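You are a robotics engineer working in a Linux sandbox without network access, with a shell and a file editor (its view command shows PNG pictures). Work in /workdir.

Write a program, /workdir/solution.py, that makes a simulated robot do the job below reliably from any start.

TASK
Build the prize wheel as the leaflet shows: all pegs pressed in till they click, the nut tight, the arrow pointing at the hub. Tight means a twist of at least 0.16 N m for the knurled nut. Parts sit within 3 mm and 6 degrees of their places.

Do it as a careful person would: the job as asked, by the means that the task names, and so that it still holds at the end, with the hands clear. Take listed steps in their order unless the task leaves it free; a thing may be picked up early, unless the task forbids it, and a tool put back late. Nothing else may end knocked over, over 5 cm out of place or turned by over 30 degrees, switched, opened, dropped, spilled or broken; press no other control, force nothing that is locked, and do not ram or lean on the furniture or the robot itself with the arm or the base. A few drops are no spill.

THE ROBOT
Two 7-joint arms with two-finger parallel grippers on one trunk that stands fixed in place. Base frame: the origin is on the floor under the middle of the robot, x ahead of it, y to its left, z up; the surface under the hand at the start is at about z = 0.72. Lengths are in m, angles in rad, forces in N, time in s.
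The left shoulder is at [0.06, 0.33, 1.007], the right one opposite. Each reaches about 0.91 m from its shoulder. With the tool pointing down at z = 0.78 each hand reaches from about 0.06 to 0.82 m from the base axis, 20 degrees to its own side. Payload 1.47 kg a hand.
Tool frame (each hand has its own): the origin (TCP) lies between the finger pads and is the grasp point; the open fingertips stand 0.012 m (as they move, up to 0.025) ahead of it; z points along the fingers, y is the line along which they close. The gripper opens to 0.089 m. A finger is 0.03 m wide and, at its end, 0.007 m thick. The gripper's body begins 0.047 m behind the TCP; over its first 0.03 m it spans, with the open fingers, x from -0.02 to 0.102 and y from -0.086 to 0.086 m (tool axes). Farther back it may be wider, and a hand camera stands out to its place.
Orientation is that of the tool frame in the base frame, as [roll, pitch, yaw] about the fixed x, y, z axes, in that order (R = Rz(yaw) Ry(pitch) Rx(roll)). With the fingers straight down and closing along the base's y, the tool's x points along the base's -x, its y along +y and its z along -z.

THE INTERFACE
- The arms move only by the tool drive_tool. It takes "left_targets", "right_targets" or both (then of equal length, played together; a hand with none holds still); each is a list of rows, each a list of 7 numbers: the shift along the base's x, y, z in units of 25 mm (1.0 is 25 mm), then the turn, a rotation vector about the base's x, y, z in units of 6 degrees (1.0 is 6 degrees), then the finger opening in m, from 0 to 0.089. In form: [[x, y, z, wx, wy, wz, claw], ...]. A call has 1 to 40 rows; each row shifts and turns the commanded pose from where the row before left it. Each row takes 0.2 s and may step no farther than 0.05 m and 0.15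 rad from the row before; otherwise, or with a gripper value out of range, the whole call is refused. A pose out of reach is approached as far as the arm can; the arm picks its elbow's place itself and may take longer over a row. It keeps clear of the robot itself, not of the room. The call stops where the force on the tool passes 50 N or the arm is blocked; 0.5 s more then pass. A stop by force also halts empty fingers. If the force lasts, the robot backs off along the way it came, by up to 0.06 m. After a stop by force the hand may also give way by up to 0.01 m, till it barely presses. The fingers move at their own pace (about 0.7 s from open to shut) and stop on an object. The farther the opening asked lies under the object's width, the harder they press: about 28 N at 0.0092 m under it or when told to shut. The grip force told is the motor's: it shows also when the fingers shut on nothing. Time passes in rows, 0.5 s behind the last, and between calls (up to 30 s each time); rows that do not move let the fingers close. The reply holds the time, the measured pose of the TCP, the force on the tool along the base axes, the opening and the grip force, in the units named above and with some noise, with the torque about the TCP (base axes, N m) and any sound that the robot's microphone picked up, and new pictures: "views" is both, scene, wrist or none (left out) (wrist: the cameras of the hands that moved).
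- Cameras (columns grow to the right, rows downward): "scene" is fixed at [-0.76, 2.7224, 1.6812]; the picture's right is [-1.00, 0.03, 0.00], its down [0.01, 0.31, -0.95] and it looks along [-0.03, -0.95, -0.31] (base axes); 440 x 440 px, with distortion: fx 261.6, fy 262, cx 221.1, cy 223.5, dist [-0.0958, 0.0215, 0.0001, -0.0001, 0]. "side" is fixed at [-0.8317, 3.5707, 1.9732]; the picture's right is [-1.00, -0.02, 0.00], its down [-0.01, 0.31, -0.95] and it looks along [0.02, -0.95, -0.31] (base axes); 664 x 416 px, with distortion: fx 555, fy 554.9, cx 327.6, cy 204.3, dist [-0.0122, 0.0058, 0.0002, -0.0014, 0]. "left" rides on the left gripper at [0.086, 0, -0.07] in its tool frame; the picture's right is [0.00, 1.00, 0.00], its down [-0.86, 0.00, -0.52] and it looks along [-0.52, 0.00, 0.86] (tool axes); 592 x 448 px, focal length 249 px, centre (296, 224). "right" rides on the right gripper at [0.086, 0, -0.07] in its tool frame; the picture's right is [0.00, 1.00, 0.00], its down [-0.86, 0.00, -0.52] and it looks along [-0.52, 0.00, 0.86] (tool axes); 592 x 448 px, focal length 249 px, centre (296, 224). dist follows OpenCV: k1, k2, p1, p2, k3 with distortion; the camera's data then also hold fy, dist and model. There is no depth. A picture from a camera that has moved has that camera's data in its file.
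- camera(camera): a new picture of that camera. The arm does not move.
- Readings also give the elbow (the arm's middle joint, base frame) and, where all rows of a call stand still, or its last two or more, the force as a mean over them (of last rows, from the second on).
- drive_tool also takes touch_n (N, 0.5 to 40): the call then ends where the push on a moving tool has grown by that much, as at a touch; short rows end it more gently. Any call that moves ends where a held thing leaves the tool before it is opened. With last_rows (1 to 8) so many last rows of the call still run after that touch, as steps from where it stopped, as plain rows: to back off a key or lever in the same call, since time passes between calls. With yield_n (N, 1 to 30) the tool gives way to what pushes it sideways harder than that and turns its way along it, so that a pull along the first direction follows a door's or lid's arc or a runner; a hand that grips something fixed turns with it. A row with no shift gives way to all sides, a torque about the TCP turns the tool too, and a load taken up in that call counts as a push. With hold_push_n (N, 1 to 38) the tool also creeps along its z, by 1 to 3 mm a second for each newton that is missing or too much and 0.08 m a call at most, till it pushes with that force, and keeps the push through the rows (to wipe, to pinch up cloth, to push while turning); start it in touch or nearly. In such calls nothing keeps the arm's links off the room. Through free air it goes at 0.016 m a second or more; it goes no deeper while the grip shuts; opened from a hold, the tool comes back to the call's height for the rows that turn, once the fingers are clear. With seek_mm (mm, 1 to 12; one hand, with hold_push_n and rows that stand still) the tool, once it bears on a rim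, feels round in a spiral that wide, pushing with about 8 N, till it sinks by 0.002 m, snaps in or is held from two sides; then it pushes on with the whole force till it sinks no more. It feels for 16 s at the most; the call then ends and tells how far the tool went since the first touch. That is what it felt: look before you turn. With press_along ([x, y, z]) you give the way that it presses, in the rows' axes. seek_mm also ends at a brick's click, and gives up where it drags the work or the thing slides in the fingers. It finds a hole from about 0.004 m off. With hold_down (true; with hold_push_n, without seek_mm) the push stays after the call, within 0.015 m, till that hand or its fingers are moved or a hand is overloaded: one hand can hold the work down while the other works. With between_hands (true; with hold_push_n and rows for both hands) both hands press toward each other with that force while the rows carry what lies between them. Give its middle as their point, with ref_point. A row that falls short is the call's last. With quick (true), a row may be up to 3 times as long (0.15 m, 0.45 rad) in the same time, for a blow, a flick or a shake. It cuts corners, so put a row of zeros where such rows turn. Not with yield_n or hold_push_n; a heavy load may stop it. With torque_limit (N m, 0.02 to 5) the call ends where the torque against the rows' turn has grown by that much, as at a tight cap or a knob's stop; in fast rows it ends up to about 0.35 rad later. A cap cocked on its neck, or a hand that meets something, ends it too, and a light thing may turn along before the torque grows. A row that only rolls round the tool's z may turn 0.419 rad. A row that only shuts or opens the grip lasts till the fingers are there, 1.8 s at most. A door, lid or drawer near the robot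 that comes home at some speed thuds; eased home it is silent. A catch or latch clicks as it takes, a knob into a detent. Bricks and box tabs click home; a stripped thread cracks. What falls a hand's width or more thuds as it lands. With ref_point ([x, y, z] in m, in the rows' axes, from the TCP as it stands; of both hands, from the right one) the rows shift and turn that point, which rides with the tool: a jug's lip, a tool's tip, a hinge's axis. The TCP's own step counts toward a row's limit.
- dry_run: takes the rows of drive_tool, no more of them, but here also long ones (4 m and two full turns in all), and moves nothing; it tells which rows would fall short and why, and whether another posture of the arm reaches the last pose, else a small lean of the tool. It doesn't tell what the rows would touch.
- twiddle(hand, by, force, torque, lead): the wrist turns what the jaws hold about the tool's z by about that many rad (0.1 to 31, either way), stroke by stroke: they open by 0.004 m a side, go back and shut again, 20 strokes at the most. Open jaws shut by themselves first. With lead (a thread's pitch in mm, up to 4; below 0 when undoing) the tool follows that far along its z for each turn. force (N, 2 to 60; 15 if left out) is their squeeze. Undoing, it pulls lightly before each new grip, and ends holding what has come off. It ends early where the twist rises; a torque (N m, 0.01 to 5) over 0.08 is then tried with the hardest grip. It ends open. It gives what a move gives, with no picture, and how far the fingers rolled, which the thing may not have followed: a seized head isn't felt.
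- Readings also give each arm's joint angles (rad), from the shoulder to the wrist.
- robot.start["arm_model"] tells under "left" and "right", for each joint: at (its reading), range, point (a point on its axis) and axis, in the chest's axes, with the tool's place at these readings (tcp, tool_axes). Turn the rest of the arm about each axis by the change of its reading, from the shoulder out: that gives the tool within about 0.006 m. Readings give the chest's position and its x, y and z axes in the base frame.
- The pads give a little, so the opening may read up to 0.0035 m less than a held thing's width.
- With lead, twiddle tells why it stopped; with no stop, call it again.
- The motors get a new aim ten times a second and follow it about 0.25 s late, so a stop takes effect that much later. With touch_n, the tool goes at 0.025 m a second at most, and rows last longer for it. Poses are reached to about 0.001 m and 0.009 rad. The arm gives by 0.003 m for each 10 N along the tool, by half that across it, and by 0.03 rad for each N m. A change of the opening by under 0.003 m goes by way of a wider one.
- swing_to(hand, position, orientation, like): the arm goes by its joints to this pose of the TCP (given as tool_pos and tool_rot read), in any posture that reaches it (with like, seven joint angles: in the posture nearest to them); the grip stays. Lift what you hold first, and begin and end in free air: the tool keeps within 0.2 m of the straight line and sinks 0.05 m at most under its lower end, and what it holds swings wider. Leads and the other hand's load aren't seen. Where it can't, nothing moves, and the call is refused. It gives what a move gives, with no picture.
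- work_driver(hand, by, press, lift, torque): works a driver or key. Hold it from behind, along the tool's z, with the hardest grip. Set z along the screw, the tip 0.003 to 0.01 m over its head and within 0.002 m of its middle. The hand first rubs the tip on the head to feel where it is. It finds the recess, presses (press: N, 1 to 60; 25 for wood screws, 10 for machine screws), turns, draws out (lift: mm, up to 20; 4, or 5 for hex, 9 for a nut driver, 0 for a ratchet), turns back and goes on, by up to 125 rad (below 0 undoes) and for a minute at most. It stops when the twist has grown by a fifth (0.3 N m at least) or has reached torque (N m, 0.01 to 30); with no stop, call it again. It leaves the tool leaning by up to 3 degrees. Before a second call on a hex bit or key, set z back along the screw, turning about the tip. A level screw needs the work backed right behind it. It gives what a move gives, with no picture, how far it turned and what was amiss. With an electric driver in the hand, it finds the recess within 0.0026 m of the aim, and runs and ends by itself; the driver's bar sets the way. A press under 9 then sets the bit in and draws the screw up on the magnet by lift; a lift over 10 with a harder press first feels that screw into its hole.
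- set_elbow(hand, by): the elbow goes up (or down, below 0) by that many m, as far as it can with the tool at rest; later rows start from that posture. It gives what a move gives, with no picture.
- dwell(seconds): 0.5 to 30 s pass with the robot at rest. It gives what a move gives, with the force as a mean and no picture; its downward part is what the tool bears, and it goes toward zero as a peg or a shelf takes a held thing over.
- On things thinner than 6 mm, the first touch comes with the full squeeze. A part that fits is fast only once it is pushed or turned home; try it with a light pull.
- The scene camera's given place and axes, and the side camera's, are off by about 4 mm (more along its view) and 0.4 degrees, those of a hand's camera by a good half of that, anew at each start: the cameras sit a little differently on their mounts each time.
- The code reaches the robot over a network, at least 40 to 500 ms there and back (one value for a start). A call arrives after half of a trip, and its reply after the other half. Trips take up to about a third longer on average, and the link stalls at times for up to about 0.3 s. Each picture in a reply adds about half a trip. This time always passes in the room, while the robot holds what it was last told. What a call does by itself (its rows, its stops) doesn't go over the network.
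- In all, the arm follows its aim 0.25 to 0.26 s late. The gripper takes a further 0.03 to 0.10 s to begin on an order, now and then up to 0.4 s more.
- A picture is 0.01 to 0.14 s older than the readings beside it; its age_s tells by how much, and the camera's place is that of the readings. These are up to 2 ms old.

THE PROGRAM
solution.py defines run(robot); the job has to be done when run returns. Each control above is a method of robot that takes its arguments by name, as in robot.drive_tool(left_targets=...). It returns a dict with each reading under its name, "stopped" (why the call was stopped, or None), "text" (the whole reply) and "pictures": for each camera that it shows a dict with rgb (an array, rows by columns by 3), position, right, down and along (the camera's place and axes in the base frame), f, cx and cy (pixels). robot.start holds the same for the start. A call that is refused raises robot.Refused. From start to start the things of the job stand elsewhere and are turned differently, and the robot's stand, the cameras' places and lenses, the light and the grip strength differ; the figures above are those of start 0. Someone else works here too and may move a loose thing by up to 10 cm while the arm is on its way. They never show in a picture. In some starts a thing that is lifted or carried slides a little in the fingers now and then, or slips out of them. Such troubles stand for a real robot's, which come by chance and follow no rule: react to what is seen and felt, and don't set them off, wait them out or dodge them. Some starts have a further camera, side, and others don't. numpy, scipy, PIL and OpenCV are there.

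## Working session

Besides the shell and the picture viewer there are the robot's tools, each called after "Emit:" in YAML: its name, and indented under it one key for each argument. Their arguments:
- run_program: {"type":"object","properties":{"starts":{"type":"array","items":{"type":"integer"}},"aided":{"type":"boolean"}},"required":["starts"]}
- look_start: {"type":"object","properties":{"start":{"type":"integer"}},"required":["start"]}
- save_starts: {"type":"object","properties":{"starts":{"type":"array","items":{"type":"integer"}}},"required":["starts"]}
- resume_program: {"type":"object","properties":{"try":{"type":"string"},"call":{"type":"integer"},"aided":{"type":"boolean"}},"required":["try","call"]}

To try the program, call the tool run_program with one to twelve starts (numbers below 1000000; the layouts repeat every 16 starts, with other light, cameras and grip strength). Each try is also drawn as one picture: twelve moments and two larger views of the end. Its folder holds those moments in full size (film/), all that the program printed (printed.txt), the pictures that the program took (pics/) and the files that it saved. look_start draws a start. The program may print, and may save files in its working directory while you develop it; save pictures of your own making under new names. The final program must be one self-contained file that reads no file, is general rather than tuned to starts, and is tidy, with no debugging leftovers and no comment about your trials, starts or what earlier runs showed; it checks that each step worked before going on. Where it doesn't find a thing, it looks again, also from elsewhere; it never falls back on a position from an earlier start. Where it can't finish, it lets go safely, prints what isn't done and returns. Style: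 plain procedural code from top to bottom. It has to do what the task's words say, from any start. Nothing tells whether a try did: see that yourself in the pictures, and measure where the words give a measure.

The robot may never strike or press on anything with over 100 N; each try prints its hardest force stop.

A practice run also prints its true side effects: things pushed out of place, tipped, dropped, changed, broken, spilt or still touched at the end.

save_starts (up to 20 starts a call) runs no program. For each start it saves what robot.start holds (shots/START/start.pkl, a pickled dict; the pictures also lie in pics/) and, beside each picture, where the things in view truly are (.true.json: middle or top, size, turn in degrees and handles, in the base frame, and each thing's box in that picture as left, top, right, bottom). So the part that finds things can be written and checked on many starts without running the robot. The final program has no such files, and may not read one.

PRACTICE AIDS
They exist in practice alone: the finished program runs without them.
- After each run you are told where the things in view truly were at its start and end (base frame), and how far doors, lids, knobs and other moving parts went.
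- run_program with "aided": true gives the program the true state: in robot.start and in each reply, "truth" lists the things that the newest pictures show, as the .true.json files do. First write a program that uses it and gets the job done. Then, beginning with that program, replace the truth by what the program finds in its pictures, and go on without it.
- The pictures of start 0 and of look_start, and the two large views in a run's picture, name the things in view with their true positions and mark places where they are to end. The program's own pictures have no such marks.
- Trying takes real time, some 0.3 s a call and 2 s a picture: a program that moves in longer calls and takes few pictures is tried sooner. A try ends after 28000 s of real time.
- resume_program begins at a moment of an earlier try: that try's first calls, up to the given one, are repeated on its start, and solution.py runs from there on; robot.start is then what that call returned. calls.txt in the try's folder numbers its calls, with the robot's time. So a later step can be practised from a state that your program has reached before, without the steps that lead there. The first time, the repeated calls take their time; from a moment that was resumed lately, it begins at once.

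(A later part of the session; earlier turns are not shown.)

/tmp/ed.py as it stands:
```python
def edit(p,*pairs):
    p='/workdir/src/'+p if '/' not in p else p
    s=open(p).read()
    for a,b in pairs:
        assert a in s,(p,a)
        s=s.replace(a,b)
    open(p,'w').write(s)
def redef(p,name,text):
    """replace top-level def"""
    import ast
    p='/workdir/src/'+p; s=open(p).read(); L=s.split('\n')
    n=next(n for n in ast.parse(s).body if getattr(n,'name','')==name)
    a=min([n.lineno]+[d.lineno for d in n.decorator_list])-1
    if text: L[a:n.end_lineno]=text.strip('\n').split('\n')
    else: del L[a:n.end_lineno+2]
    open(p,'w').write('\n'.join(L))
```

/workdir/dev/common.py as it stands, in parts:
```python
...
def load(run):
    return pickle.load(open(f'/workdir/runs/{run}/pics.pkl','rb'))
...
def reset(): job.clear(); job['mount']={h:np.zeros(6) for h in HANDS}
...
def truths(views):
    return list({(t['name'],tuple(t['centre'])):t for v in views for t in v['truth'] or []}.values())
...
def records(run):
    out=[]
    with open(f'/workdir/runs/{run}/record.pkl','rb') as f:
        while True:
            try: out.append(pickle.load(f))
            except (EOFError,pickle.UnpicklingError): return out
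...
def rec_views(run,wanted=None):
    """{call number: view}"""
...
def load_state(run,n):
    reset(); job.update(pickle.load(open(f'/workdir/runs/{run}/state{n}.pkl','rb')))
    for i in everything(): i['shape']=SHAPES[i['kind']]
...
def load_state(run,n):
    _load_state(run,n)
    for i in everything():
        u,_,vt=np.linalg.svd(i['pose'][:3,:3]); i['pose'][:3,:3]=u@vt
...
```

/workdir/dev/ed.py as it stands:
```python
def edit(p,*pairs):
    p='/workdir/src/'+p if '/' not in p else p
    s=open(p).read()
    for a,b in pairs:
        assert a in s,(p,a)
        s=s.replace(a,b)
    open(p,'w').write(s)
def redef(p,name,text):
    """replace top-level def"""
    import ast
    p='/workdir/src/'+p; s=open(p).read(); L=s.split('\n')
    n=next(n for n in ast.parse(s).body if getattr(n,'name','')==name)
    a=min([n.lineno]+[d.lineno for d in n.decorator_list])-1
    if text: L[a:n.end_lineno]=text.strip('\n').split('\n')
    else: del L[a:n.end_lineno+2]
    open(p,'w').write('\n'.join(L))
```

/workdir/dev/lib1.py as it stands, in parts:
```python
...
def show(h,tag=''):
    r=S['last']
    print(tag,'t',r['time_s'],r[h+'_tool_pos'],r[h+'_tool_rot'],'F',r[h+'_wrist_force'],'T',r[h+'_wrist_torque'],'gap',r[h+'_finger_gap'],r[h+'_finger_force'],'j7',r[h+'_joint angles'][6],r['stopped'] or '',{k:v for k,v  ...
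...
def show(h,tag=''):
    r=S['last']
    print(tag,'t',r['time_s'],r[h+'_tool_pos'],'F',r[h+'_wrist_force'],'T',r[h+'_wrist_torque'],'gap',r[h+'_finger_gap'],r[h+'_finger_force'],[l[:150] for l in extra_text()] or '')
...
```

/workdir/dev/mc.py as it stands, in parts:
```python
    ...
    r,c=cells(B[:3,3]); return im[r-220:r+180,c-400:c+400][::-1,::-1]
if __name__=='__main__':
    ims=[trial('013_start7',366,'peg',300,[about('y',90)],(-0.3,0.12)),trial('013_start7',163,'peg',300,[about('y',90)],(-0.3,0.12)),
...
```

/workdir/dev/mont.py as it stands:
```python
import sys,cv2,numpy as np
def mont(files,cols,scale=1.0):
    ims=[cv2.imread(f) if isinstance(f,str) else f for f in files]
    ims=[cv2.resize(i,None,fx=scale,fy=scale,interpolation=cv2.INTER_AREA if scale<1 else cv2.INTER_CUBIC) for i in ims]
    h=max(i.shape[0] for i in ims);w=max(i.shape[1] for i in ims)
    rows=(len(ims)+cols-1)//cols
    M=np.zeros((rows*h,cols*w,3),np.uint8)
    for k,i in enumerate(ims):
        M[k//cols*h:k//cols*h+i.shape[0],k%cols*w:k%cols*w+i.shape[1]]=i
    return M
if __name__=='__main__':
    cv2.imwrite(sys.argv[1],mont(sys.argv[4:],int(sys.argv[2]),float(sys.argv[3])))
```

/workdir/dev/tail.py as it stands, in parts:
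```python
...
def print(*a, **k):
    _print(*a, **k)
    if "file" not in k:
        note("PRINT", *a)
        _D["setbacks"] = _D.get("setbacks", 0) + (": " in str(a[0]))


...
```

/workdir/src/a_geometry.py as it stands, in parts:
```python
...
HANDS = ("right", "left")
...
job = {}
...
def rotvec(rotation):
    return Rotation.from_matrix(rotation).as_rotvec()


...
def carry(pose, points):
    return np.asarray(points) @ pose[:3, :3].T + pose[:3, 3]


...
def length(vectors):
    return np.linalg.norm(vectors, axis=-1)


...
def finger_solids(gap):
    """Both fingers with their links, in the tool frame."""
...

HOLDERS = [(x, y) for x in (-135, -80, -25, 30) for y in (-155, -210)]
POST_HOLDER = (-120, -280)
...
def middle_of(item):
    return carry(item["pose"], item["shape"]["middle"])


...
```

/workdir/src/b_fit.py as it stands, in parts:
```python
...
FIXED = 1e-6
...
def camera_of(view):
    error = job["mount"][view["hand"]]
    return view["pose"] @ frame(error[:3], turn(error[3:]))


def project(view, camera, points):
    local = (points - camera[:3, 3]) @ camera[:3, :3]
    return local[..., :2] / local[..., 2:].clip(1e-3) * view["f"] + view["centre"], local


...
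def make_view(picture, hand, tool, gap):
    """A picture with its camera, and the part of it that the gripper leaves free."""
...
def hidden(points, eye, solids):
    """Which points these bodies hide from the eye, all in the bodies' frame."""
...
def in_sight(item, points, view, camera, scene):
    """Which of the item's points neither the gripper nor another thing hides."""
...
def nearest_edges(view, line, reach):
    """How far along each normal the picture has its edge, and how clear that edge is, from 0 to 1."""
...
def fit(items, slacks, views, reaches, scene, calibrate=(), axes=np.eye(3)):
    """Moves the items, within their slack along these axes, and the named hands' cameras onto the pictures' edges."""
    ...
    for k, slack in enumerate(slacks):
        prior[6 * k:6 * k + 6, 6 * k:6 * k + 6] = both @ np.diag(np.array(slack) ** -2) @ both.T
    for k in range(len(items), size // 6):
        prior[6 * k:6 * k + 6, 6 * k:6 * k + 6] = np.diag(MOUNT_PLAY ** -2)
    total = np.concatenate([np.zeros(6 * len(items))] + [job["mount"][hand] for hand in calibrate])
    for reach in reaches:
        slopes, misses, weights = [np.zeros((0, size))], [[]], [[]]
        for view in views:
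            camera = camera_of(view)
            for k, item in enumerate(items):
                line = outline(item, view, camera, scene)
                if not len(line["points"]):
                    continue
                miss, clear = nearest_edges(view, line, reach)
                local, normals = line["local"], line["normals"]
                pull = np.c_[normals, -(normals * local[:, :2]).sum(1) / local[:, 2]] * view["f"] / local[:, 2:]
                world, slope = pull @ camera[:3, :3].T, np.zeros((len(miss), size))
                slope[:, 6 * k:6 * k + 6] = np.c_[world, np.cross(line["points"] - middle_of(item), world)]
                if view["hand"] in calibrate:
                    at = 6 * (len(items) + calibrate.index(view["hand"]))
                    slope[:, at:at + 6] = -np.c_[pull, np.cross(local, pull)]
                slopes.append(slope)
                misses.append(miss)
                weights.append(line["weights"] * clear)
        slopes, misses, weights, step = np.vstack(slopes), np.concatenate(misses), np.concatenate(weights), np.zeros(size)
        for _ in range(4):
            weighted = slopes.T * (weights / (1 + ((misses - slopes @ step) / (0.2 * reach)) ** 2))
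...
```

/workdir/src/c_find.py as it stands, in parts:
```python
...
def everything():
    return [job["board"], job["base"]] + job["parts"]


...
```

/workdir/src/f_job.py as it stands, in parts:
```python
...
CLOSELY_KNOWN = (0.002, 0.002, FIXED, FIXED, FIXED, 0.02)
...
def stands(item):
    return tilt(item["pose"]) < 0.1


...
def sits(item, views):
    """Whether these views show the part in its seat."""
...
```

View /tmp/m.png

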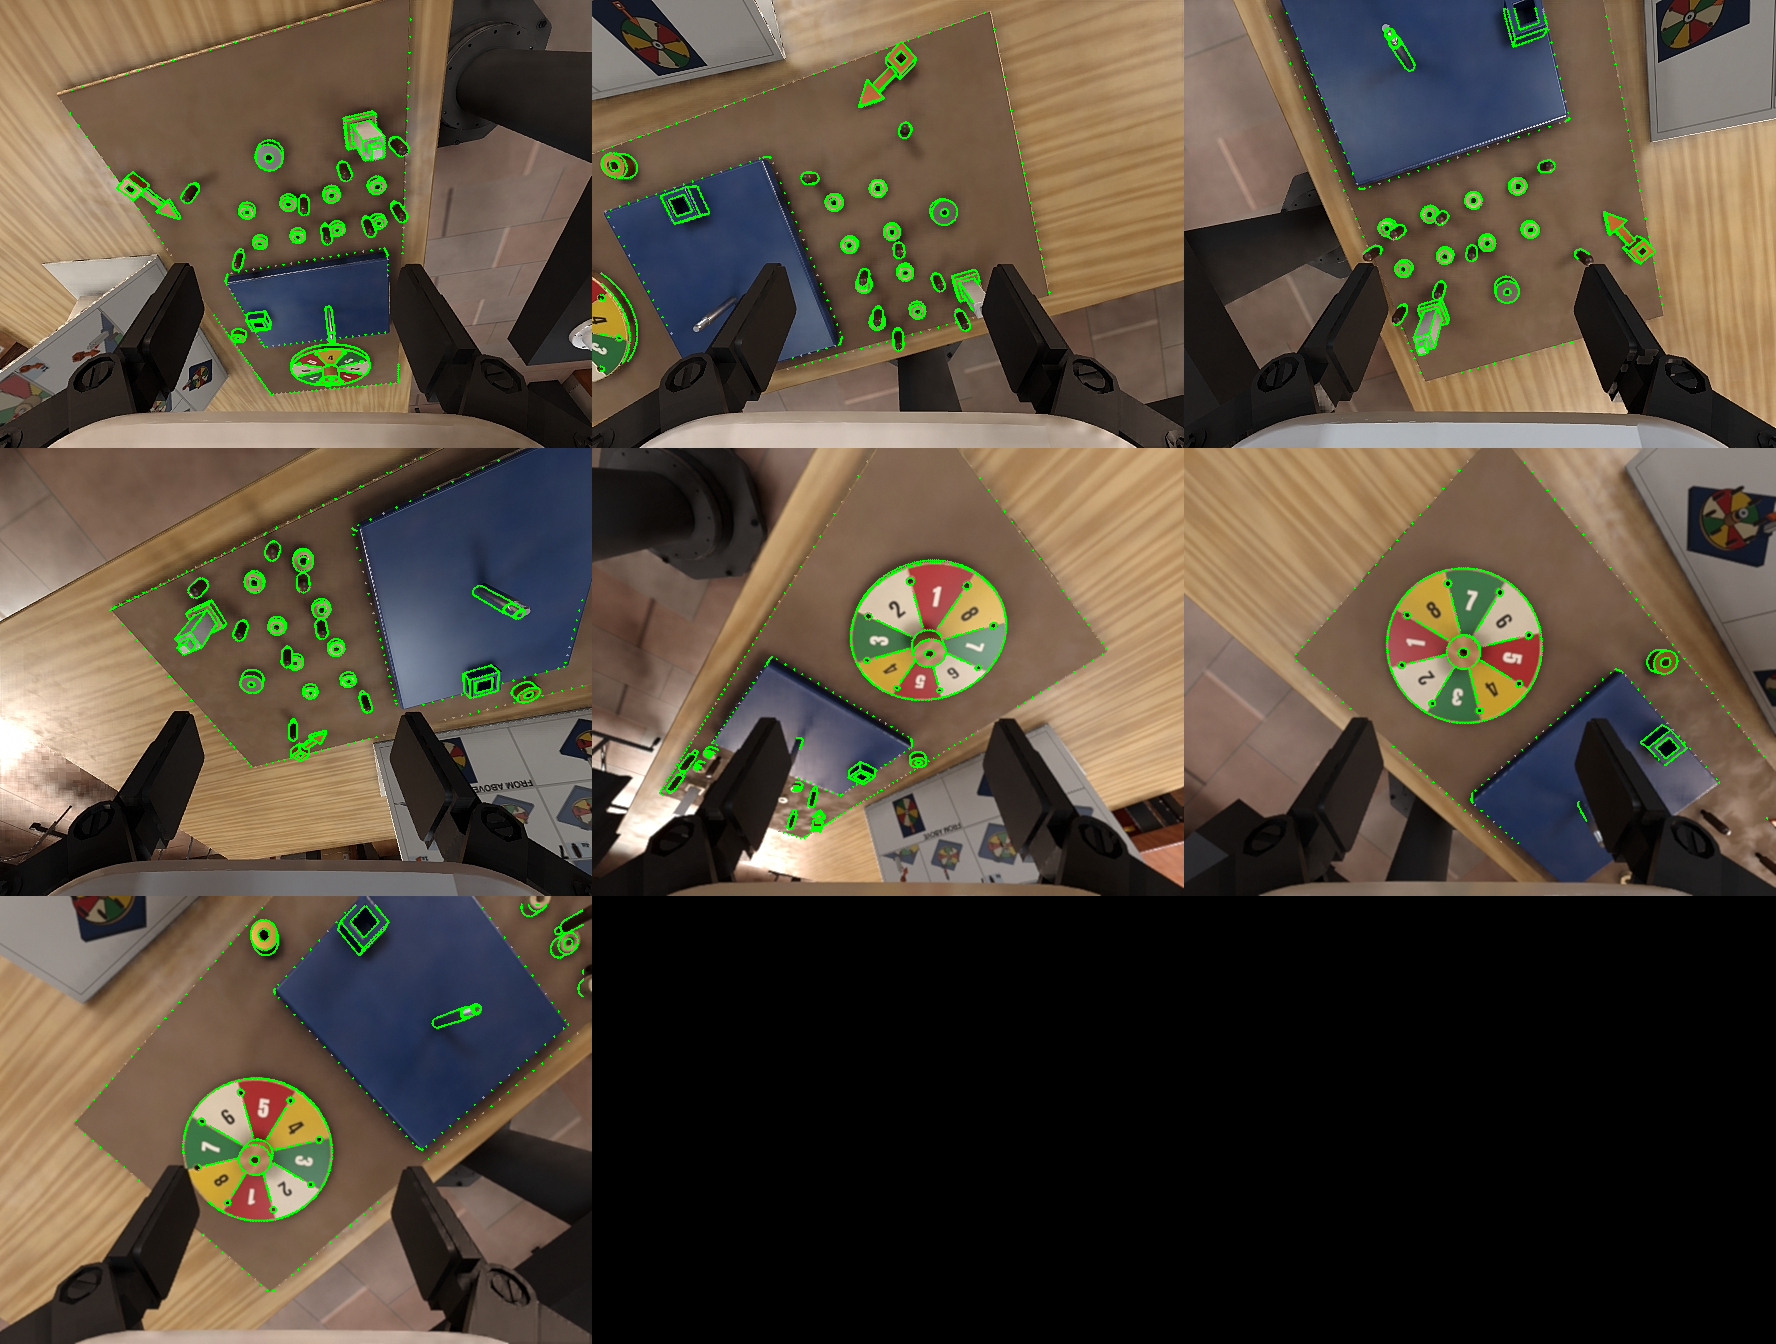

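```bash
cd /workdir/dev && cat > /tmp/a.py <<'EOF'
from common import *
ims=[]
for run,n in (('014_start13',8),('014_start10',10)):
    load_state(run,21)
    v=rec_views(run,[n])[n]
    z=5
    im=cv2.resize(np.clip(v['rgb'].astype(float)**0.6*255**0.4,0,255).astype(np.uint8)[:,:,::-1],None,fx=z,fy=z,interpolation=cv2.INTER_CUBIC)
    C=camera_of(v)
    for b in finger_solids(v['gap'])[::2]:
        for a,c,_,_ in b['edges']:
            p=project(v,C,carry(v['tool'],np.array([a,c])))[0]
            for s in np.linspace(0,1,12):
                u=p[0]*s+p[1]*(1-s); cv2.circle(im,tuple(((u+.5)*z).round().astype(int)),1,(0,255,0),-1)
    ims+= [im[250*z:400*z,90*z:230*z],im[250*z:400*z,362*z:502*z]]
    print(v['gap'])
cv2.imwrite('/tmp/m.png',mont(ims,2))
EOF
./py /tmp/a.py
```

```text
0.0889
0.0888
```

View /tmp/m.png

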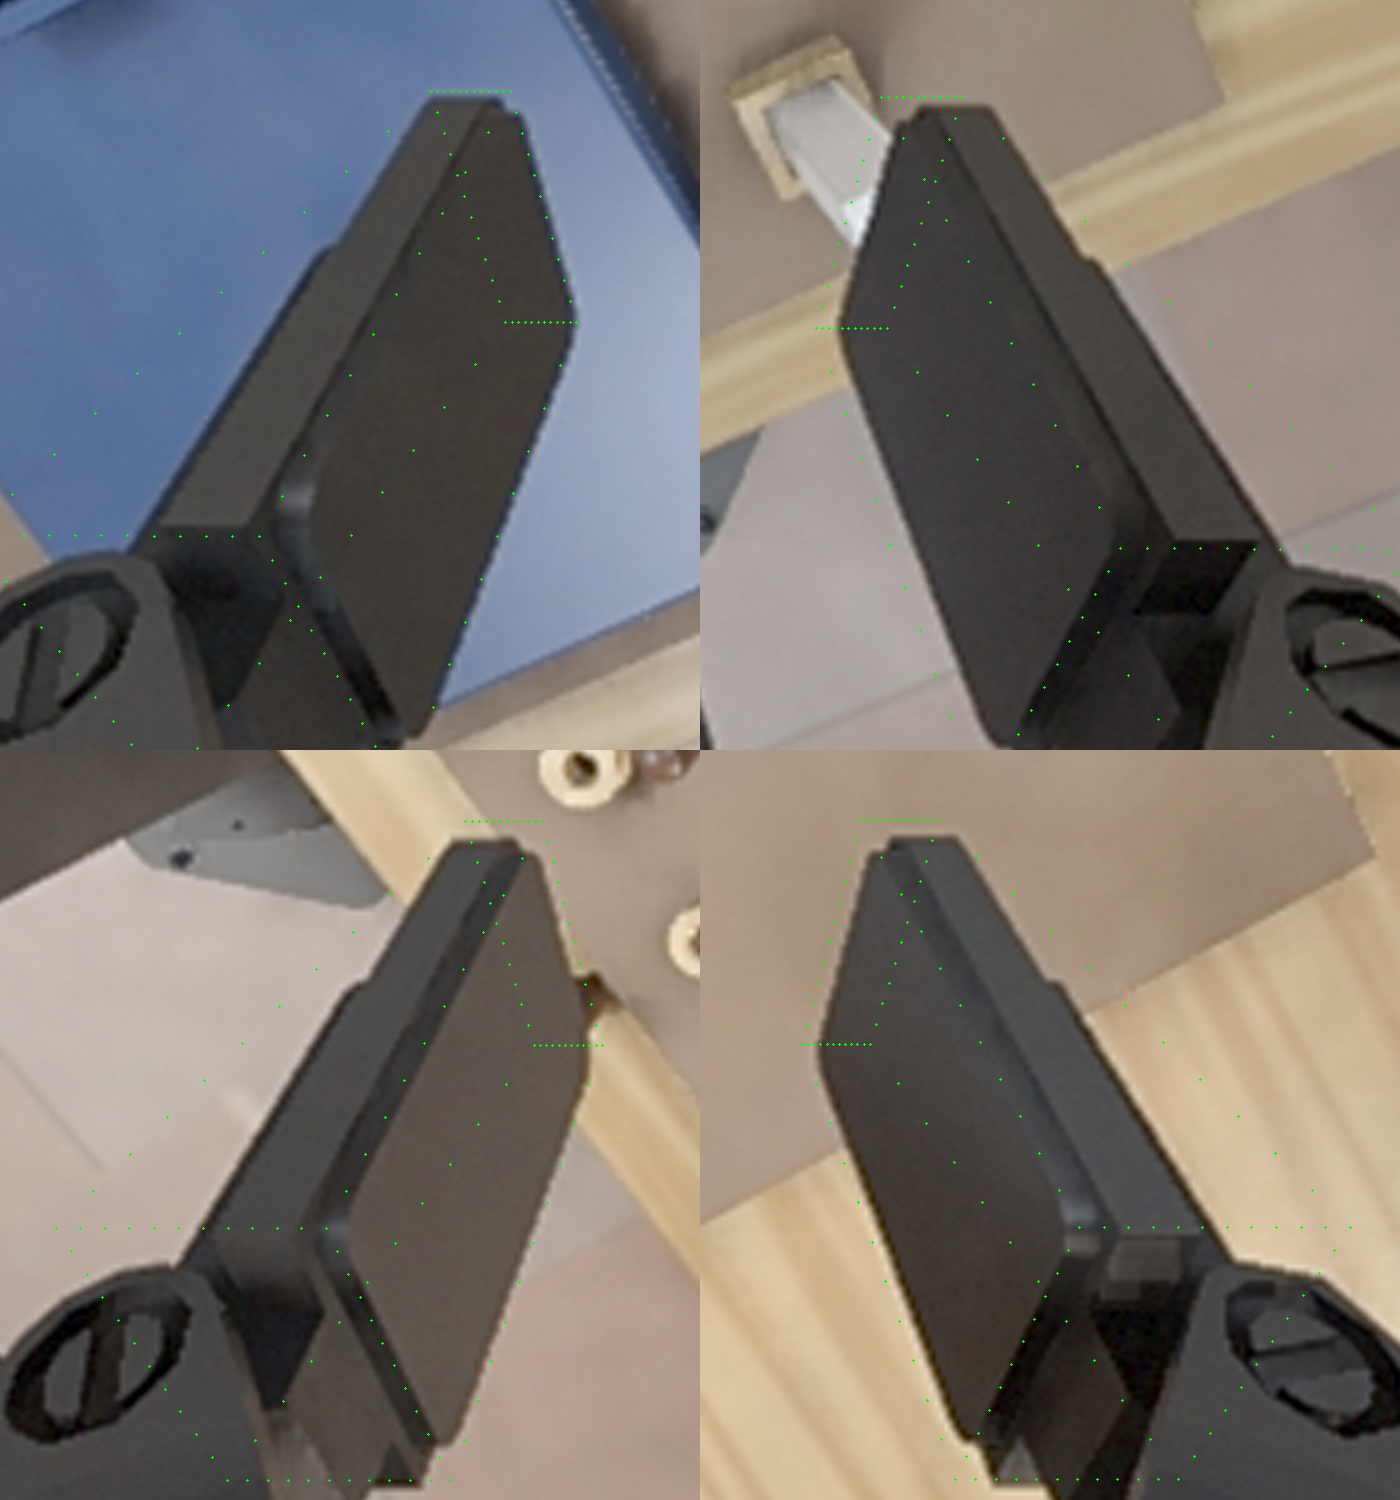

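```bash
cd /workdir/dev && cat > /tmp/a.py <<'EOF'
from common import *
import os
S={}
for d in sorted(glob.glob('/workdir/runs/0*')):
    run=os.path.basename(d)
    if not os.path.exists(d+'/record.pkl') or not glob.glob(d+'/state*.pkl'): continue
    ns=sorted(int(os.path.basename(f)[5:-4]) for f in glob.glob(d+'/state*.pkl'))
    if ns[0]>60: continue
    load_state(run,ns[0])
    V=rec_views(run,range(0,ns[0]+1))
    S[run]=dict(n=ns[0],views=[{k:v[k] for k in ('hand','tool','gap','pose','f','centre','rgb','truth')} for v in list(V.values())[:8]],mount=dict(job['mount']))
    print(run,ns[0],len(V),[round(v['gap'],4) for v in V.values()], {h:(m*1000).round(1) for h,m in job['mount'].items()})
pickle.dump(S,open('/tmp/surv.pkl','wb'))
EOF
./py /tmp/a.py
```

```text
Traceback (most recent call last):
  File "/tmp/a.py", line 9, in <module>
    load_state(run,ns[0])
    ~~~~~~~~~~^^^^^^^^^^^
  File "/workdir/dev/common.py", line 67, in load_state
    _ls2(run,n); job.setdefault('room',0.006)
    ~~~~^^^^^^^
  File "/workdir/dev/common.py", line 62, in load_state
    _load_state(run,n)
    ~~~~~~~~~~~^^^^^^^
  File "/workdir/dev/common.py", line 59, in load_state
    for i in everything(): i['shape']=SHAPES[i['kind']]
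             ~~~~~~~~~~^^
  File "/workdir/src/c_find.py", line 115, in everything
    return [job["board"], job["base"]] + job["parts"]
            ~~~^^^^^^^^^
KeyError: 'board'
```

```bash
cd /workdir/dev && sed -i "s/    load_state(run,ns\[0\])/    try: load_state(run,ns[0])\n    except Exception as e: print(run,'skip',e); continue/" /tmp/a.py && ./py /tmp/a.py; ./py - <<'EOF'
from common import *
p=load('008_start4'); print(len(p),p[0].keys(),[ (q['name'],q['hand'],q['gap']) for q in p])
EOF
```

```text
010_start1 skip 'board'
011_start1 skip 'board'
012_start1 21 8 [0.0887, 0.0887, 0.0887, 0.0887, 0.0889, 0.0889, 0.0889, 0.0889] {'right': array([ 1. , -0.2,  3.4,  1.2,  2.2,  1.6]), 'left': array([ 0.7, -1.9,  0.6, -0.4, -6.4, -5.7])}
012_start3 21 8 [0.0887, 0.0887, 0.0887, 0.0887, 0.0889, 0.0889, 0.0889, 0.0889] {'right': array([ 0.3,  0.2,  2.5,  3. , -0.3,  0.3]), 'left': array([ 0.8, -1.4, -1.8,  0.7, -2.6, -2. ])}
012_start6 21 8 [0.0887, 0.0887, 0.0887, 0.0887, 0.0889, 0.0889, 0.0889, 0.0889] {'right': array([ 3.3, -0.4,  0.8,  1.2, -1.6, -1.2]), 'left': array([-1.8,  0.6,  0.9,  3.4,  1.9,  1.7])}
012_start9 21 8 [0.0888, 0.0888, 0.0888, 0.0888, 0.0889, 0.0889, 0.0889, 0.0889] {'right': array([ 0. , -1. , -4.4, -3.3, -2.1,  1.5]), 'left': array([-0.4, -1.8,  1.5,  1.8,  0.8, -5.6])}
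013_start0 21 8 [0.089, 0.089, 0.089, 0.089, 0.0884, 0.0884, 0.0884, 0.0884] {'right': array([-0.1, -1.6,  0.9, -4.2,  0.8,  0.7]), 'left': array([ 0.2, -0. ,  1.5, -4. ,  1.6,  0.8])}
013_start11 21 8 [0.0888, 0.0888, 0.0888, 0.0888, 0.0889, 0.0889, 0.0889, 0.0889] {'right': array([ 2.1,  1.4,  0.5, -0.9,  5.1, -1.8]), 'left': array([ 0.4,  2.3, -1.5, -1.5,  0.1,  3.1])}
013_start4 21 8 [0.0887, 0.0887, 0.0887, 0.0887, 0.0888, 0.0888, 0.0888, 0.0888] {'right': array([-0.8, -1.5, -0.6, -1.2,  0.7,  1.5]), 'left': array([-1.6,  0.7,  1. ,  0.3, -3.2,  0.7])}
013_start7 21 8 [0.0887, 0.0887, 0.0887, 0.0887, 0.0889, 0.0889, 0.0889, 0.0889] {'right': array([ 0.2, -1.4,  3.9,  0.6, -1.6, -3.3]), 'left': array([-2.6,  0. ,  2.3, -5.2, -0.8,  2.6])}
014_start0 21 8 [0.089, 0.089, 0.089, 0.089, 0.0884, 0.0884, 0.0884, 0.0884] {'right': array([ 0.1, -1.7,  0.8, -4.5, -0.2,  0.9]), 'left': array([-0.1, -0.4,  1.6, -4.8,  2.6,  1.6])}
014_start10 21 8 [0.0888, 0.0888, 0.0888, 0.0888, 0.0889, 0.0889, 0.0889, 0.0889] {'right': array([-0.6, -1.4, -5.7, -3.1,  1.6,  1.5]), 'left': array([-0.6,  0.4,  1.4, -1. , -0.7, -1.6])}
014_start12 21 8 [0.0888, 0.0888, 0.0888, 0.0888, 0.0884, 0.0884, 0.0884, 0.0884] {'right': array([-0.9,  1. , -0.1,  1.1, -0.4, -2.8]), 'left': array([ 2.6, -0.9, -3.8, -2.8,  1.2, -0.3])}
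014_start13 21 8 [0.0889, 0.0889, 0.0889, 0.0889, 0.0886, 0.0886, 0.0886, 0.0886] {'right': array([-0.2, -1.7, -0.9, -3.2, -5.1, -5.1]), 'left': array([ 0.3,  1.1,  3.7, -0.3, -2.1, -1.9])}
014_start2 21 8 [0.0889, 0.0889, 0.0889, 0.0889, 0.0886, 0.0886, 0.0886, 0.0886] {'right': array([ 3.7, -1.2,  2. , -4.3, -0.2, -2. ]), 'left': array([-1.9, -0.3,  3.3,  0.3, -2.6, -1.3])}
014_start5 21 8 [0.089, 0.089, 0.089, 0.089, 0.0889, 0.0889, 0.0889, 0.0889] {'right': array([-1.6, -1.8, -1.2, -1.2, -0.4, -0.7]), 'left': array([ 1.4,  0.3, -1.4, -4.3,  2.4,  0.1])}
014_start7 21 8 [0.0887, 0.0887, 0.0887, 0.0887, 0.0889, 0.0889, 0.0889, 0.0889] {'right': array([ 0.7, -1.2,  3.2,  1.2, -2.6, -2.5]), 'left': array([-3.9,  0.6,  1. , -4.4,  2.9,  3.5])}
014_start8 21 8 [0.0889, 0.0889, 0.0889, 0.0889, 0.0889, 0.0889, 0.0889, 0.0889] {'right': array([-0.6,  2. , -1.6, -1.7, -1.9, -2.4]), 'left': array([ 0.1, -0.1,  1.8, -2.5,  0.2, -4.9])}
8 dict_keys(['position', 'right', 'down', 'along', 'f', 'cx', 'cy', 'age_s', 'rgb', 'name', 'hand', 'tool', 'gap', 'truth']) [('right0', 'right', 0.0887), ('right1', 'right', 0.0887), ('right2', 'right', 0.0887), ('right3', 'right', 0.0887), ('left0', 'left', 0.0888), ('left1', 'left', 0.0888), ('left2', 'left', 0.0888), ('left3', 'left', 0.0888)]
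```

```bash
cd /workdir/dev && cat > fingers.py <<'EOF'
from common import *
S=pickle.load(open('/tmp/surv.pkl','rb'))
def mk(v): 
    P=dict(position=v['pose'][:3,3],right=v['pose'][:3,0],down=v['pose'][:3,1],along=v['pose'][:3,2],f=v['f'],cx=v['centre'][0]+.5,cy=v['centre'][1]+.5,rgb=v['rgb'])
    return dict(make_view(P,v['hand'],v['tool'],v['gap']),rgb=v['rgb'],truth=v['truth'])
def fline(view,E,n=20):
    s=(np.arange(n)+.5)/n
    loc=np.array([[(a+(b-a)*t)*(1,sd,1) for t in s] for a,b in E/1000 for sd in(1,-1)]).reshape(-1,3)
    run=np.array([[(b-a)*(1,sd,1)/n for t in s] for a,b in E/1000 for sd in(1,-1)]).reshape(-1,3)
    C=camera_of(view); px,local=project(view,C,carry(view['tool'],loc))
    al=project(view,C,carry(view['tool'],loc+run))[0]-px
    nm=al[:,::-1]*(1,-1)/length(al)[:,None]*np.tile(np.repeat([1,-1],n),len(E))[:,None]
    return dict(pixels=px,normals=nm,local=local)
def refine(E,mounts,reach,n=20):
    M=[];W=[]
    for run,d in S.items():
        job['mount']=mounts[run]
        for v in d['V']:
            l=fline(v,E,n); m,c=nearest_edges(v,l,reach); M.append(m.reshape(-1,2,n)); W.append(c.reshape(-1,2,n))
    M=np.array(M);W=np.array(W); s=(np.arange(n)+.5)/n
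    job['mount']={h:np.zeros(6) for h in HANDS}; v=next(iter(S.values()))['V'][0]; l=fline(v,E,n)
    R=(inverse(v['tool'])@v['pose'])[:3,:3]; E=E.copy()
    for k in range(len(E)):
        m=M[:,k].reshape(-1,n);w=W[:,k].reshape(-1,n); A=np.tile(np.c_[1-s,s],(len(m),1)); m=m.ravel();w=w.ravel(); p=np.zeros(2)
        for _ in range(8):
            ww=w/(1+((m-A@p)/(0.4*reach))**2); p=np.linalg.solve((A.T*ww)@A,(A.T*ww)@m)
        res=(m-A@p).reshape(-1,n); med=np.median(res,1)
        print(k,p.round(2),'scatter',np.median(np.abs(med)).round(2),'bend',np.median(res-med[:,None],0)[::3].round(2))
        for e,i in((0,0),(1,n-1)):
            j=k*2*n+i; E[k,e]+=R@np.r_[l['normals'][j],0]*p[e]*l['local'][j,2]/v['f']*1000
    return E
if __name__=='__main__':
    reset()
    for d in S.values(): job['mount']=d['mount']; d['V']=[mk(v) for v in d['views']]
    job['mount']=S['014_start13']['mount']; v=S['014_start13']['V'][1]; C=inverse(v['tool'])@camera_of(v)
    def back(u,w,ax,val):
        r=C[:3,:3]@np.r_[(np.array([90+u/5-.5,250+w/5-.5])-v['centre'])/v['f'],1]; t=(val/1000-C[ax,3])/r[ax]; return (C[:3,3]+t*r)*1000*(1,-1,1)
    E=np.array([[back(425,110,0,14.5),back(345,233,0,14.5)],[back(312,267,0,14.5),back(145,530,0,14.5)],[back(440,99,0,14.5),back(490,99,0,14.5)],
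      [back(527,132,1,-44.5),back(572,295,1,-44.5)],[back(567,357,1,-44.5),back(445,695,1,-44.5)]])
    print(E.round(1))
    for r in(5,3,3): E=refine(E,{k:d['mount'] for k,d in S.items()},r)
    print(E.round(2)); np.save('/tmp/E.npy',E)
EOF
./py fingers.py
```

```text
[[[ 14.5  51.2  10.1]
  [ 14.5  51.5  -3.5]]

 [[ 14.5  52.4  -6.8]
  [ 14.5  52.4 -26.8]]

 [[ 14.5  50.5  11.5]
  [ 14.5  46.2  11.6]]

 [[  9.4  44.5  12.9]
  [-11.9  44.5  12.8]]

 [[-16.1  44.5   8.8]
  [-17.2  44.5 -20.9]]]
0 [2.82 2.85] scatter 0.97 bend [-0.23  0.1   0.07  0.03 -0.02 -0.07 -0.1 ]
1 [2.71 3.1 ] scatter 0.96 bend [-0.21 -0.07 -0.05 -0.01  0.05  0.09  0.13]
2 [0.41 1.34] scatter 0.9 bend [ 0.28  0.16  0.05 -0.04 -0.14 -0.21  0.01]
3 [2.91 2.73] scatter 0.85 bend [ 0.05  0.01  0.01  0.   -0.01 -0.02 -0.04]
4 [1.72 3.14] scatter 0.89 bend [-0.01 -0.03 -0.05 -0.01  0.02  0.07  0.08]
0 [0.12 0.14] scatter 1.0 bend [-0.22  0.1   0.08  0.04 -0.01 -0.06 -0.11]
1 [0.15 0.55] scatter 1.05 bend [-0.09  0.01 -0.    0.    0.    0.    0.02]
2 [-0.01 -0.01] scatter 0.89 bend [ 0.31  0.14  0.02 -0.04 -0.14 -0.16  0.09]
3 [0.36 0.22] scatter 0.82 bend [ 0.   -0.01  0.   -0.    0.    0.   -0.01]
4 [0.06 0.36] scatter 0.91 bend [ 0.04  0.   -0.   -0.    0.01 -0.   -0.01]
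0 [-0.    0.01] scatter 1.0 bend [-0.23  0.1   0.09  0.04 -0.01 -0.07 -0.12]
1 [0.01 0.18] scatter 1.1 bend [-0.01  0.04  0.01  0.01 -0.01 -0.02 -0.04]
2 [-0. -0.] scatter 0.9 bend [ 0.32  0.14  0.02 -0.04 -0.14 -0.16  0.08]
3 [0.03 0.01] scatter 0.82 bend [-0.01 -0.    0.   -0.   -0.   -0.   -0.  ]
4 [-0.    0.04] scatter 0.92 bend [ 0.05  0.01 -0.01 -0.    0.01 -0.01 -0.03]
[[[ 15.08  52.24  10.5 ]
  [ 15.03  52.46  -3.21]]

 [[ 14.98  53.27  -6.52]
  [ 15.02  53.41 -26.46]]

 [[ 14.35  50.49  11.45]
  [ 14.01  46.17  11.28]]

 [[  9.11  45.91  12.7 ]
  [-12.24  45.89  12.57]]

 [[-15.82  45.3    8.94]
  [-16.85  45.78 -20.7 ]]]
```

```bash
cd /workdir/dev && grep -n '"rim"\|normals' ../src/*.py | cut -c1-150; cat > /tmp/e1.py <<'EOF'
from ed import *
redef('b_fit.py','outline','''
def edge_line(view, camera, points, runs):
    """Short pieces of edge as this view should show them: points, pixels, normals and lengths in pixels."""
    pixels, local = project(view, camera, points)
    along = project(view, camera, points + runs)[0] - pixels
    spans = length(along) + 1e-9
    return dict(points=points, pixels=pixels, local=local, normals=along[:, ::-1] * (1, -1) / spans[:, None],
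                weights=np.minimum(spans, 3) / 3)


def outline(item, view, camera, scene):
    """Those of the item's edges that this view should show."""
    model, pose = item["shape"], item["pose"]
    eye = carry(inverse(pose), camera[:3, 3])
    rays = eye - model["points"]
    one, other = (rays * model["one"]).sum(1) > 0, (rays * model["other"]).sum(1) > 0
    index = np.flatnonzero((one != other) | (one & model["sharp"]))
    index = index[~hidden(model["points"][index], eye, model["solids"])]
    index = index[in_sight(item, carry(pose, model["points"][index]), view, camera, scene)]
    return edge_line(view, camera, carry(pose, model["points"][index]), model["runs"][index] @ pose[:3, :3].T)


def finger_outline(view, camera):
    """The straight edges of the wide-open fingers. They show how the camera sits."""
    ends = carry(view["tool"], np.vstack([FINGER_EDGES, FINGER_EDGES * (1, -1, 1)]) / 1000)
    runs = (ends[:, 1] - ends[:, 0]) / 12
    points = np.vstack([ends[:, 0] + (i + 0.5) * runs for i in range(12)])
    return edge_line(view, camera, points, np.tile(runs, (12, 1)))
''')
edit('b_fit.py',('''            camera = camera_of(view)
            for k, item in enumerate(items):
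                line = outline(item, view, camera, scene)
                if not len(line["points"]):
                    continue
''','''            camera = camera_of(view)
            lines = [outline(item, view, camera, scene) for item in items]
            lines += [finger_outline(view, camera)] if view["hand"] in calibrate else []
            for k, line in enumerate(lines):
                if not len(line["points"]):
                    continue
'''),('''                slope[:, 6 * k:6 * k + 6] = np.c_[world, np.cross(line["points"] - middle_of(item), world)]
''','''                if k < len(items):
                    slope[:, 6 * k:6 * k + 6] = np.c_[world, np.cross(line["points"] - middle_of(items[k]), world)]
'''))
edit('a_geometry.py',('''HOLDERS = [''','''FINGER_EDGES = np.array([[(15.08, 52.24, 10.5), (15.03, 52.46, -3.21)], [(14.98, 53.27, -6.52), (15.02, 53.41, -26.46)],
                         [(14.2, 50.8, 11.37), (14.2, 47.3, 11.37)], [(9.11, 45.91, 12.7), (-12.24, 45.89, 12.57)],
                         [(-15.82, 45.3, 8.94), (-16.85, 45.78, -20.7)]])
HOLDERS = ['''))
EOF
./py /tmp/e1.py; cat > cal2.py <<'EOF'
from fingers import *
import fingers,common
reset()
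for run,d in S.items(): job['mount']=d['mount']; d['V']=[mk(v) for v in d['views']]
def err(d):
    T=truths(d['V']); e=[]
    for it in job['parts']:
        if stands(it):
            c=[np.array(t['centre']) for t in T if KIND.get(t['name'])==it['kind']]
            if c:
                dd=min((middle_of(it)-x for x in c),key=length)
                if length(dd)<0.005: e.append(dd[:2]*1000)
    return np.array(e)
def recal(run,d,use_base):
    load_state(run,d['n']); views=d['V']; e0=err(d)
    large=[job['board'],job['base']][:1+use_base]; standing=[i for i in job['parts'] if stands(i)]
    fit(large + standing, [CLOSELY_KNOWN] * len(large) + [(0.002, 0.002, 0.001, FIXED, FIXED, 0.1)] * len(standing), views,(5,4,3, 2, 2, 2), everything(), HANDS)
    e1=err(d); res=[]
    for h in HANDS:
        m=np.median([nearest_edges(v,finger_outline(v,camera_of(v)),2)[0] for v in views if v['hand']==h],0).reshape(12,10)
        res.append(np.sqrt((np.median(m,0)**2).mean()))
    z=np.mean([i['pose'][2,3] for i in standing if i['kind']=='peg'])
    print(run,'rms',np.sqrt((e0**2).mean()).round(2),np.sqrt((e1**2).mean()).round(2),'mean',e1.mean(0).round(2),'fing',np.round(res,2),'pegz',round(z*1000-732,2),'board',(job['board']['pose'][:2,3]*1000).round(1),*[(job['mount'][h]*1000).round(1) for h in HANDS])
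    return dict(job['mount'])
if __name__=='__main__':
  for it in range(int(sys.argv[2])):
    mounts={run:recal(run,d,int(sys.argv[1])) for run,d in S.items()}
    E=refine(common.FINGER_EDGES,mounts,2); common.FINGER_EDGES[:]=E; print(E.round(2).tolist())
EOF
time ./py cal2.py 0 1
```

```text
../src/b_fit.py:60:            normals = body["planes"][:, :3]
../src/b_fit.py:61:            start, rate = points[near] @ normals.T + body["planes"][:, 3] + 0.0002, rays[near] @ normals.T
../src/b_fit.py:87:    """The item's edges as this view should show them: points, pixels, outward normals and lengths in pixels."""
../src/b_fit.py:99:    normals = along[:, ::-1] * (1, -1) / spans[:, None]
../src/b_fit.py:101:    normals *= np.where((outward * normals).sum(1) < 0, -1, 1)[:, None]
../src/b_fit.py:102:    return dict(points=points, pixels=pixels, local=local, normals=normals, weights=np.minimum(spans, 3) / 3,
../src/b_fit.py:109:    profile = sample(view["image"], line["pixels"][:, None] + steps[:, None] * line["normals"][:, None])
../src/b_fit.py:137:                local, normals = line["local"], line["normals"]
../src/b_fit.py:138:                pull = np.c_[normals, -(normals * local[:, :2]).sum(1) / local[:, 2]] * view["f"] / local[:, 2:]
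../src/c_find.py:56:            normals = body["planes"][:, :3] @ item["pose"][:3, :3].T
../src/c_find.py:57:            offsets = body["planes"][:, 3] - normals @ item["pose"][:3, 3]
../src/c_find.py:58:            roof = normals[:, 2] > 0.05
../src/c_find.py:60:            top = ((-offsets[roof] - spots @ normals[roof, :2].T) / normals[roof, 2]).min(1)
012_start1 rms 0.29 0.29 mean [ 0.27 -0.07] fing [0.28 0.26] pegz 0.16 board [610.6  39.7] [ 0.7 -0.   3.2  1.9  3.  -0.1] [ 0.8 -2.1  0.1 -1.4 -6.9 -5.5]
012_start3 rms 0.44 0.47 mean [-0.27  0.47] fing [0.39 0.36] pegz -2.91 board [609.3  40.7] [-0.3 -0.   2.2  2.4  1.4 -1.9] [ 0.6 -1.  -1.9  2.  -2.2 -1.9]
012_start6 rms 0.48 0.56 mean [ 0.05 -0.7 ] fing [0.47 0.31] pegz -1.39 board [609.8 -60.6] [ 2.9 -0.3  0.   1.7 -0.2 -2.1] [-2.2  0.1  0.7  2.1  3.3  1.9]
012_start9 rms 0.77 0.68 mean [0.72 0.57] fing [0.46 0.39] pegz 0.08 board [610.7  40.8] [-0.1 -1.  -5.6 -3.3 -1.8  0.5] [-0.  -1.5  0.9  2.6 -0.4 -4.9]
013_start0 rms 0.8 0.81 mean [-1.02  0.35] fing [0.62 0.56] pegz -3.06 board [608.5  90.4] [-0.  -1.2  0.5 -3.2  0.5 -2.6] [-0.4 -0.6  1.4 -5.3  3.5  1.6]
013_start11 rms 0.74 0.74 mean [ 0.53 -0.82] fing [0.27 0.45] pegz 0.3 board [660.6  88.9] [ 1.8  1.4 -0.1 -1.3  6.  -2.6] [ 0.6  2.  -2.  -3.1 -0.6  3.2]
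013_start4 rms 0.25 0.41 mean [-0.06 -0.29] fing [0.2 0.3] pegz -1.52 board [609.2 140. ] [-1.1 -1.4 -0.9 -0.9  1.6 -1.6] [-1.9  0.8  0.8  1.  -2.3  1.5]
013_start7 rms 0.42 0.47 mean [-0.46  0.25] fing [0.73 0.41] pegz -0.02 board [609.   -9.5] [ 0.  -2.1  3.6 -1.4 -1.  -5.1] [-3.2 -0.2  1.7 -5.9  0.9  3.2]
014_start0 rms 0.81 0.82 mean [-1.01  0.47] fing [0.36 0.41] pegz -3.12 board [609.1  90.4] [-0.6 -1.4  0.6 -3.4  2.2  0.6] [-0.2 -0.8  1.5 -5.9  3.   1.9]
014_start10 rms 0.9 0.95 mean [-0.68 -1.1 ] fing [0.32 0.28] pegz -1.58 board [608.8 -11. ] [-0.6 -0.9 -5.7 -1.3  1.7 -0.3] [-0.8 -0.1  1.2 -2.1  0.1 -1.5]
014_start12 rms 0.5 0.61 mean [ 0.52 -0.54] fing [0.32 0.56] pegz 0.23 board [609.9 139.8] [-1.1  0.6 -1.1  0.3  0.1 -5.7] [ 2.2 -0.1 -4.2 -0.6  2.5  1.2]
014_start13 rms 0.66 0.66 mean [-0.37 -0.82] fing [0.62 0.58] pegz -0.0 board [609.9  39.2] [-1.  -1.7 -1.  -2.9 -2.5 -4.6] [ 0.   1.   3.7 -0.7 -1.4 -1.6]
014_start2 rms 0.71 0.71 mean [ 0.2  -0.95] fing [0.45 0.41] pegz 0.09 board [610.3  88.9] [ 2.8 -0.8  1.8 -3.   3.  -2.1] [-2.   0.3  2.6  1.1 -2.1 -1.8]
014_start5 rms 0.45 0.45 mean [0.35 0.38] fing [0.38 0.43] pegz -1.58 board [609.7 140.5] [-2.  -1.5 -2.  -0.5  0.9 -1.3] [ 1.2 -0.  -1.7 -5.3  3.   1. ]
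014_start7 rms 0.63 0.58 mean [-0.57  0.43] fing [0.38 0.59] pegz 0.2 board [609.2  -9.5] [ 0.6 -0.9  3.1  2.  -2.2 -4.5] [-3.1 -0.1  1.2 -6.2  0.5  3. ]
014_start8 rms 0.88 0.54 mean [ 0.32 -0.54] fing [0.43 0.23] pegz -0.24 board [610.7 139.2] [-0.2  1.2 -0.2 -4.3 -3.  -3.2] [ 0.3 -1.   3.5 -5.6 -0.5 -4.3]
0 [ 0.11 -0.02] scatter 0.65 bend [-0.33  0.05  0.04  0.02 -0.   -0.03 -0.05]
1 [0.02 0.01] scatter 0.5 bend [-0.09  0.01 -0.    0.01  0.   -0.01 -0.02]
2 [-0.12  0.02] scatter 0.75 bend [ 0.04  0.02  0.   -0.   -0.01 -0.01 -0.01]
3 [0.15 0.18] scatter 0.58 bend [ 0.    0.    0.01 -0.   -0.01 -0.01 -0.02]
4 [0.08 0.06] scatter 0.65 bend [ 0.01 -0.   -0.    0.   -0.    0.   -0.01]
[[[15.1, 52.28, 10.51], [15.03, 52.45, -3.21]], [[14.98, 53.28, -6.52], [15.02, 53.41, -26.46]], [[14.25, 50.8, 11.4], [14.19, 47.3, 11.37]], [[9.09, 45.98, 12.69], [-12.26, 45.97, 12.56]], [[-15.81, 45.34, 8.95], [-16.84, 45.8, -20.7]]]
real	0m57.635s
user	1m3.392s
sys	0m8.136s
```

```bash
cd /workdir/dev && ./py - <<'EOF'
from fingers import *
reset()
for run in ('014_start13','014_start7','014_start8'):
    d=S[run]; job['mount']=d['mount']; V=[mk(v) for v in d['views']]
    for v in V:
        M=inverse(v['tool'])@v['pose']
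        m=np.median(nearest_edges(v,finger_outline(v,camera_of(v)),4)[0].reshape(12,10),0)
        print(run,v['hand'][0],(M[:3,3]*1000).round(2),np.degrees(rotvec(M[:3,:3])).round(2),m.round(1))
R=records('014_start8')
c=[r for r in R if r[0]=='camera'][0]
print(c[2].keys(), c[2]['text'][:600])
EOF
```

```text
014_start13 r [ 86.07  -0.11 -70.22] [-24.46 -24.35  87.48] [ 1.3  1.7 -1.8  0.1  1.2 -0.4 -0.9  1.6  0.9 -0. ]
014_start13 r [ 85.39   1.21 -69.9 ] [-24.36 -24.41  87.64] [ 2.3  2.9 -0.8  1.8  2.4  2.3  2.5  1.2  3.1  2.4]
014_start13 r [ 84.82   0.23 -70.83] [-24.38 -24.44  87.53] [-0.4 -0.3  1.5  1.   0.2  1.6  1.6 -1.5  0.3  1.2]
014_start13 r [ 86.08  -0.1  -70.35] [-24.42 -24.38  87.58] [ 0.8  1.2 -1.3 -0.   0.8 -0.8 -1.5  1.6  0.4 -0.7]
014_start13 l [ 86.14  -0.49 -70.22] [-24.4  -24.41  87.49] [ 0.2 -0.3 -1.8 -1.1  0.1 -1.  -0.2  1.1  0.  -0.8]
014_start13 l [ 85.39  -0.15 -70.65] [-24.46 -24.42  87.42] [ 0.1 -0.3  0.5  0.5  0.3  1.8  2.8 -1.4  0.3  1.3]
014_start13 l [ 85.8    0.26 -70.63] [-24.41 -24.31  87.48] [ 1.7  1.5 -0.7  1.4  1.9  1.6  2.7  0.1  1.6  1.5]
014_start13 l [ 86.19  -0.18 -70.76] [-24.38 -24.34  87.42] [ 1.2  1.  -1.3  0.5  1.3  0.1  0.9  0.4  0.3  0.1]
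014_start7 r [ 85.22   0.69 -70.27] [-24.33 -24.45  87.7 ] [ 1.4  1.4  1.   2.2  1.4  1.7  2.3 -0.6  1.   1.5]
014_start7 r [ 84.96  -0.65 -70.25] [-24.47 -24.42  87.73] [-1.8 -2.5  2.  -0.1 -1.6 -0.5 -0.4 -1.2 -1.5 -0.8]
014_start7 r [ 86.2   -0.61 -70.02] [-24.46 -24.52  87.65] [ 0.3  0.2 -0.6 -0.4 -0.2 -2.3 -2.5  1.  -1.4 -1.8]
014_start7 r [ 86.31   0.5  -70.53] [-24.34 -24.43  87.69] [ 2.8  3.1 -0.6  2.4  2.4 -0.4 -0.3  1.   0.4  0.2]
014_start7 l [ 86.56   0.99 -70.99] [-24.47 -24.53  87.55] [ 2.2  1.6  1.9  3.5  1.7 -0.6 -1.1 -1.8 -1.3  0.1]
014_start7 l [ 86.19  -1.02 -70.16] [-24.43 -24.47  87.46] [-1.9 -3.3  0.9 -1.5 -2.7 -4.  -2.6 -1.3 -0.6 -3.7]
014_start7 l [ 85.55  -0.17 -70.8 ] [-24.42 -24.43  87.54] [-1.5 -3.1  2.9  1.  -1.7 -1.5 -2.3 -2.9 -3.3 -1.7]
014_start7 l [ 85.23   0.33 -70.24] [-24.32 -24.3   87.54] [-0.6 -2.   1.9  1.2 -0.6  0.  -0.5 -1.9 -1.4 -0.1]
014_start8 r [ 86.32   0.59 -71.06] [-24.25 -24.58  87.58] [ 1.8  1.8  1.   0.5  0.9 -2.  -2.  -1.3 -2.4 -0.9]
014_start8 r [ 85.94   0.72 -69.92] [-24.36 -24.41  87.61] [ 2.2  2.2  0.3  1.9  1.5 -0.7 -0.6  0.1 -0.   0.3]
014_start8 r [ 85.14   0.06 -70.53] [-24.39 -24.34  87.7 ] [-0.4 -1.2  2.2  1.3 -0.7 -0.8 -0.9 -1.  -1.7 -0.5]
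014_start8 r [ 85.55  -0.51 -69.96] [-24.46 -24.48  87.65] [-1.3 -1.9  1.2 -0.5 -1.8 -2.4 -2.7 -0.9 -2.8 -2.1]
014_start8 l [ 85.65  -0.22 -70.52] [-24.5  -24.38  87.67] [ 0.  -0.3  2.1  1.7 -0.1 -0.8 -0.9 -1.8 -2.5 -1.1]
014_start8 l [ 85.41  -0.42 -70.51] [-24.46 -24.26  87.56] [ 0.1 -0.1  1.9  1.6  0.1 -0.6 -0.4 -2.  -2.2 -0.7]
014_start8 l [ 86.08   0.36 -70.53] [-24.24 -24.47  87.56] [ 1.8  2.3  0.5  2.   1.5 -1.2 -0.7 -1.  -1.8 -0.9]
014_start8 l [ 85.84   0.01 -70.63] [-24.43 -24.49  87.55] [ 0.7  0.7  1.8  2.1  0.8 -0.7 -0.6 -2.  -2.6 -0.9]
dict_keys(['stopped', 'text', 'taken', 'truth', 'pictures']) taken
```

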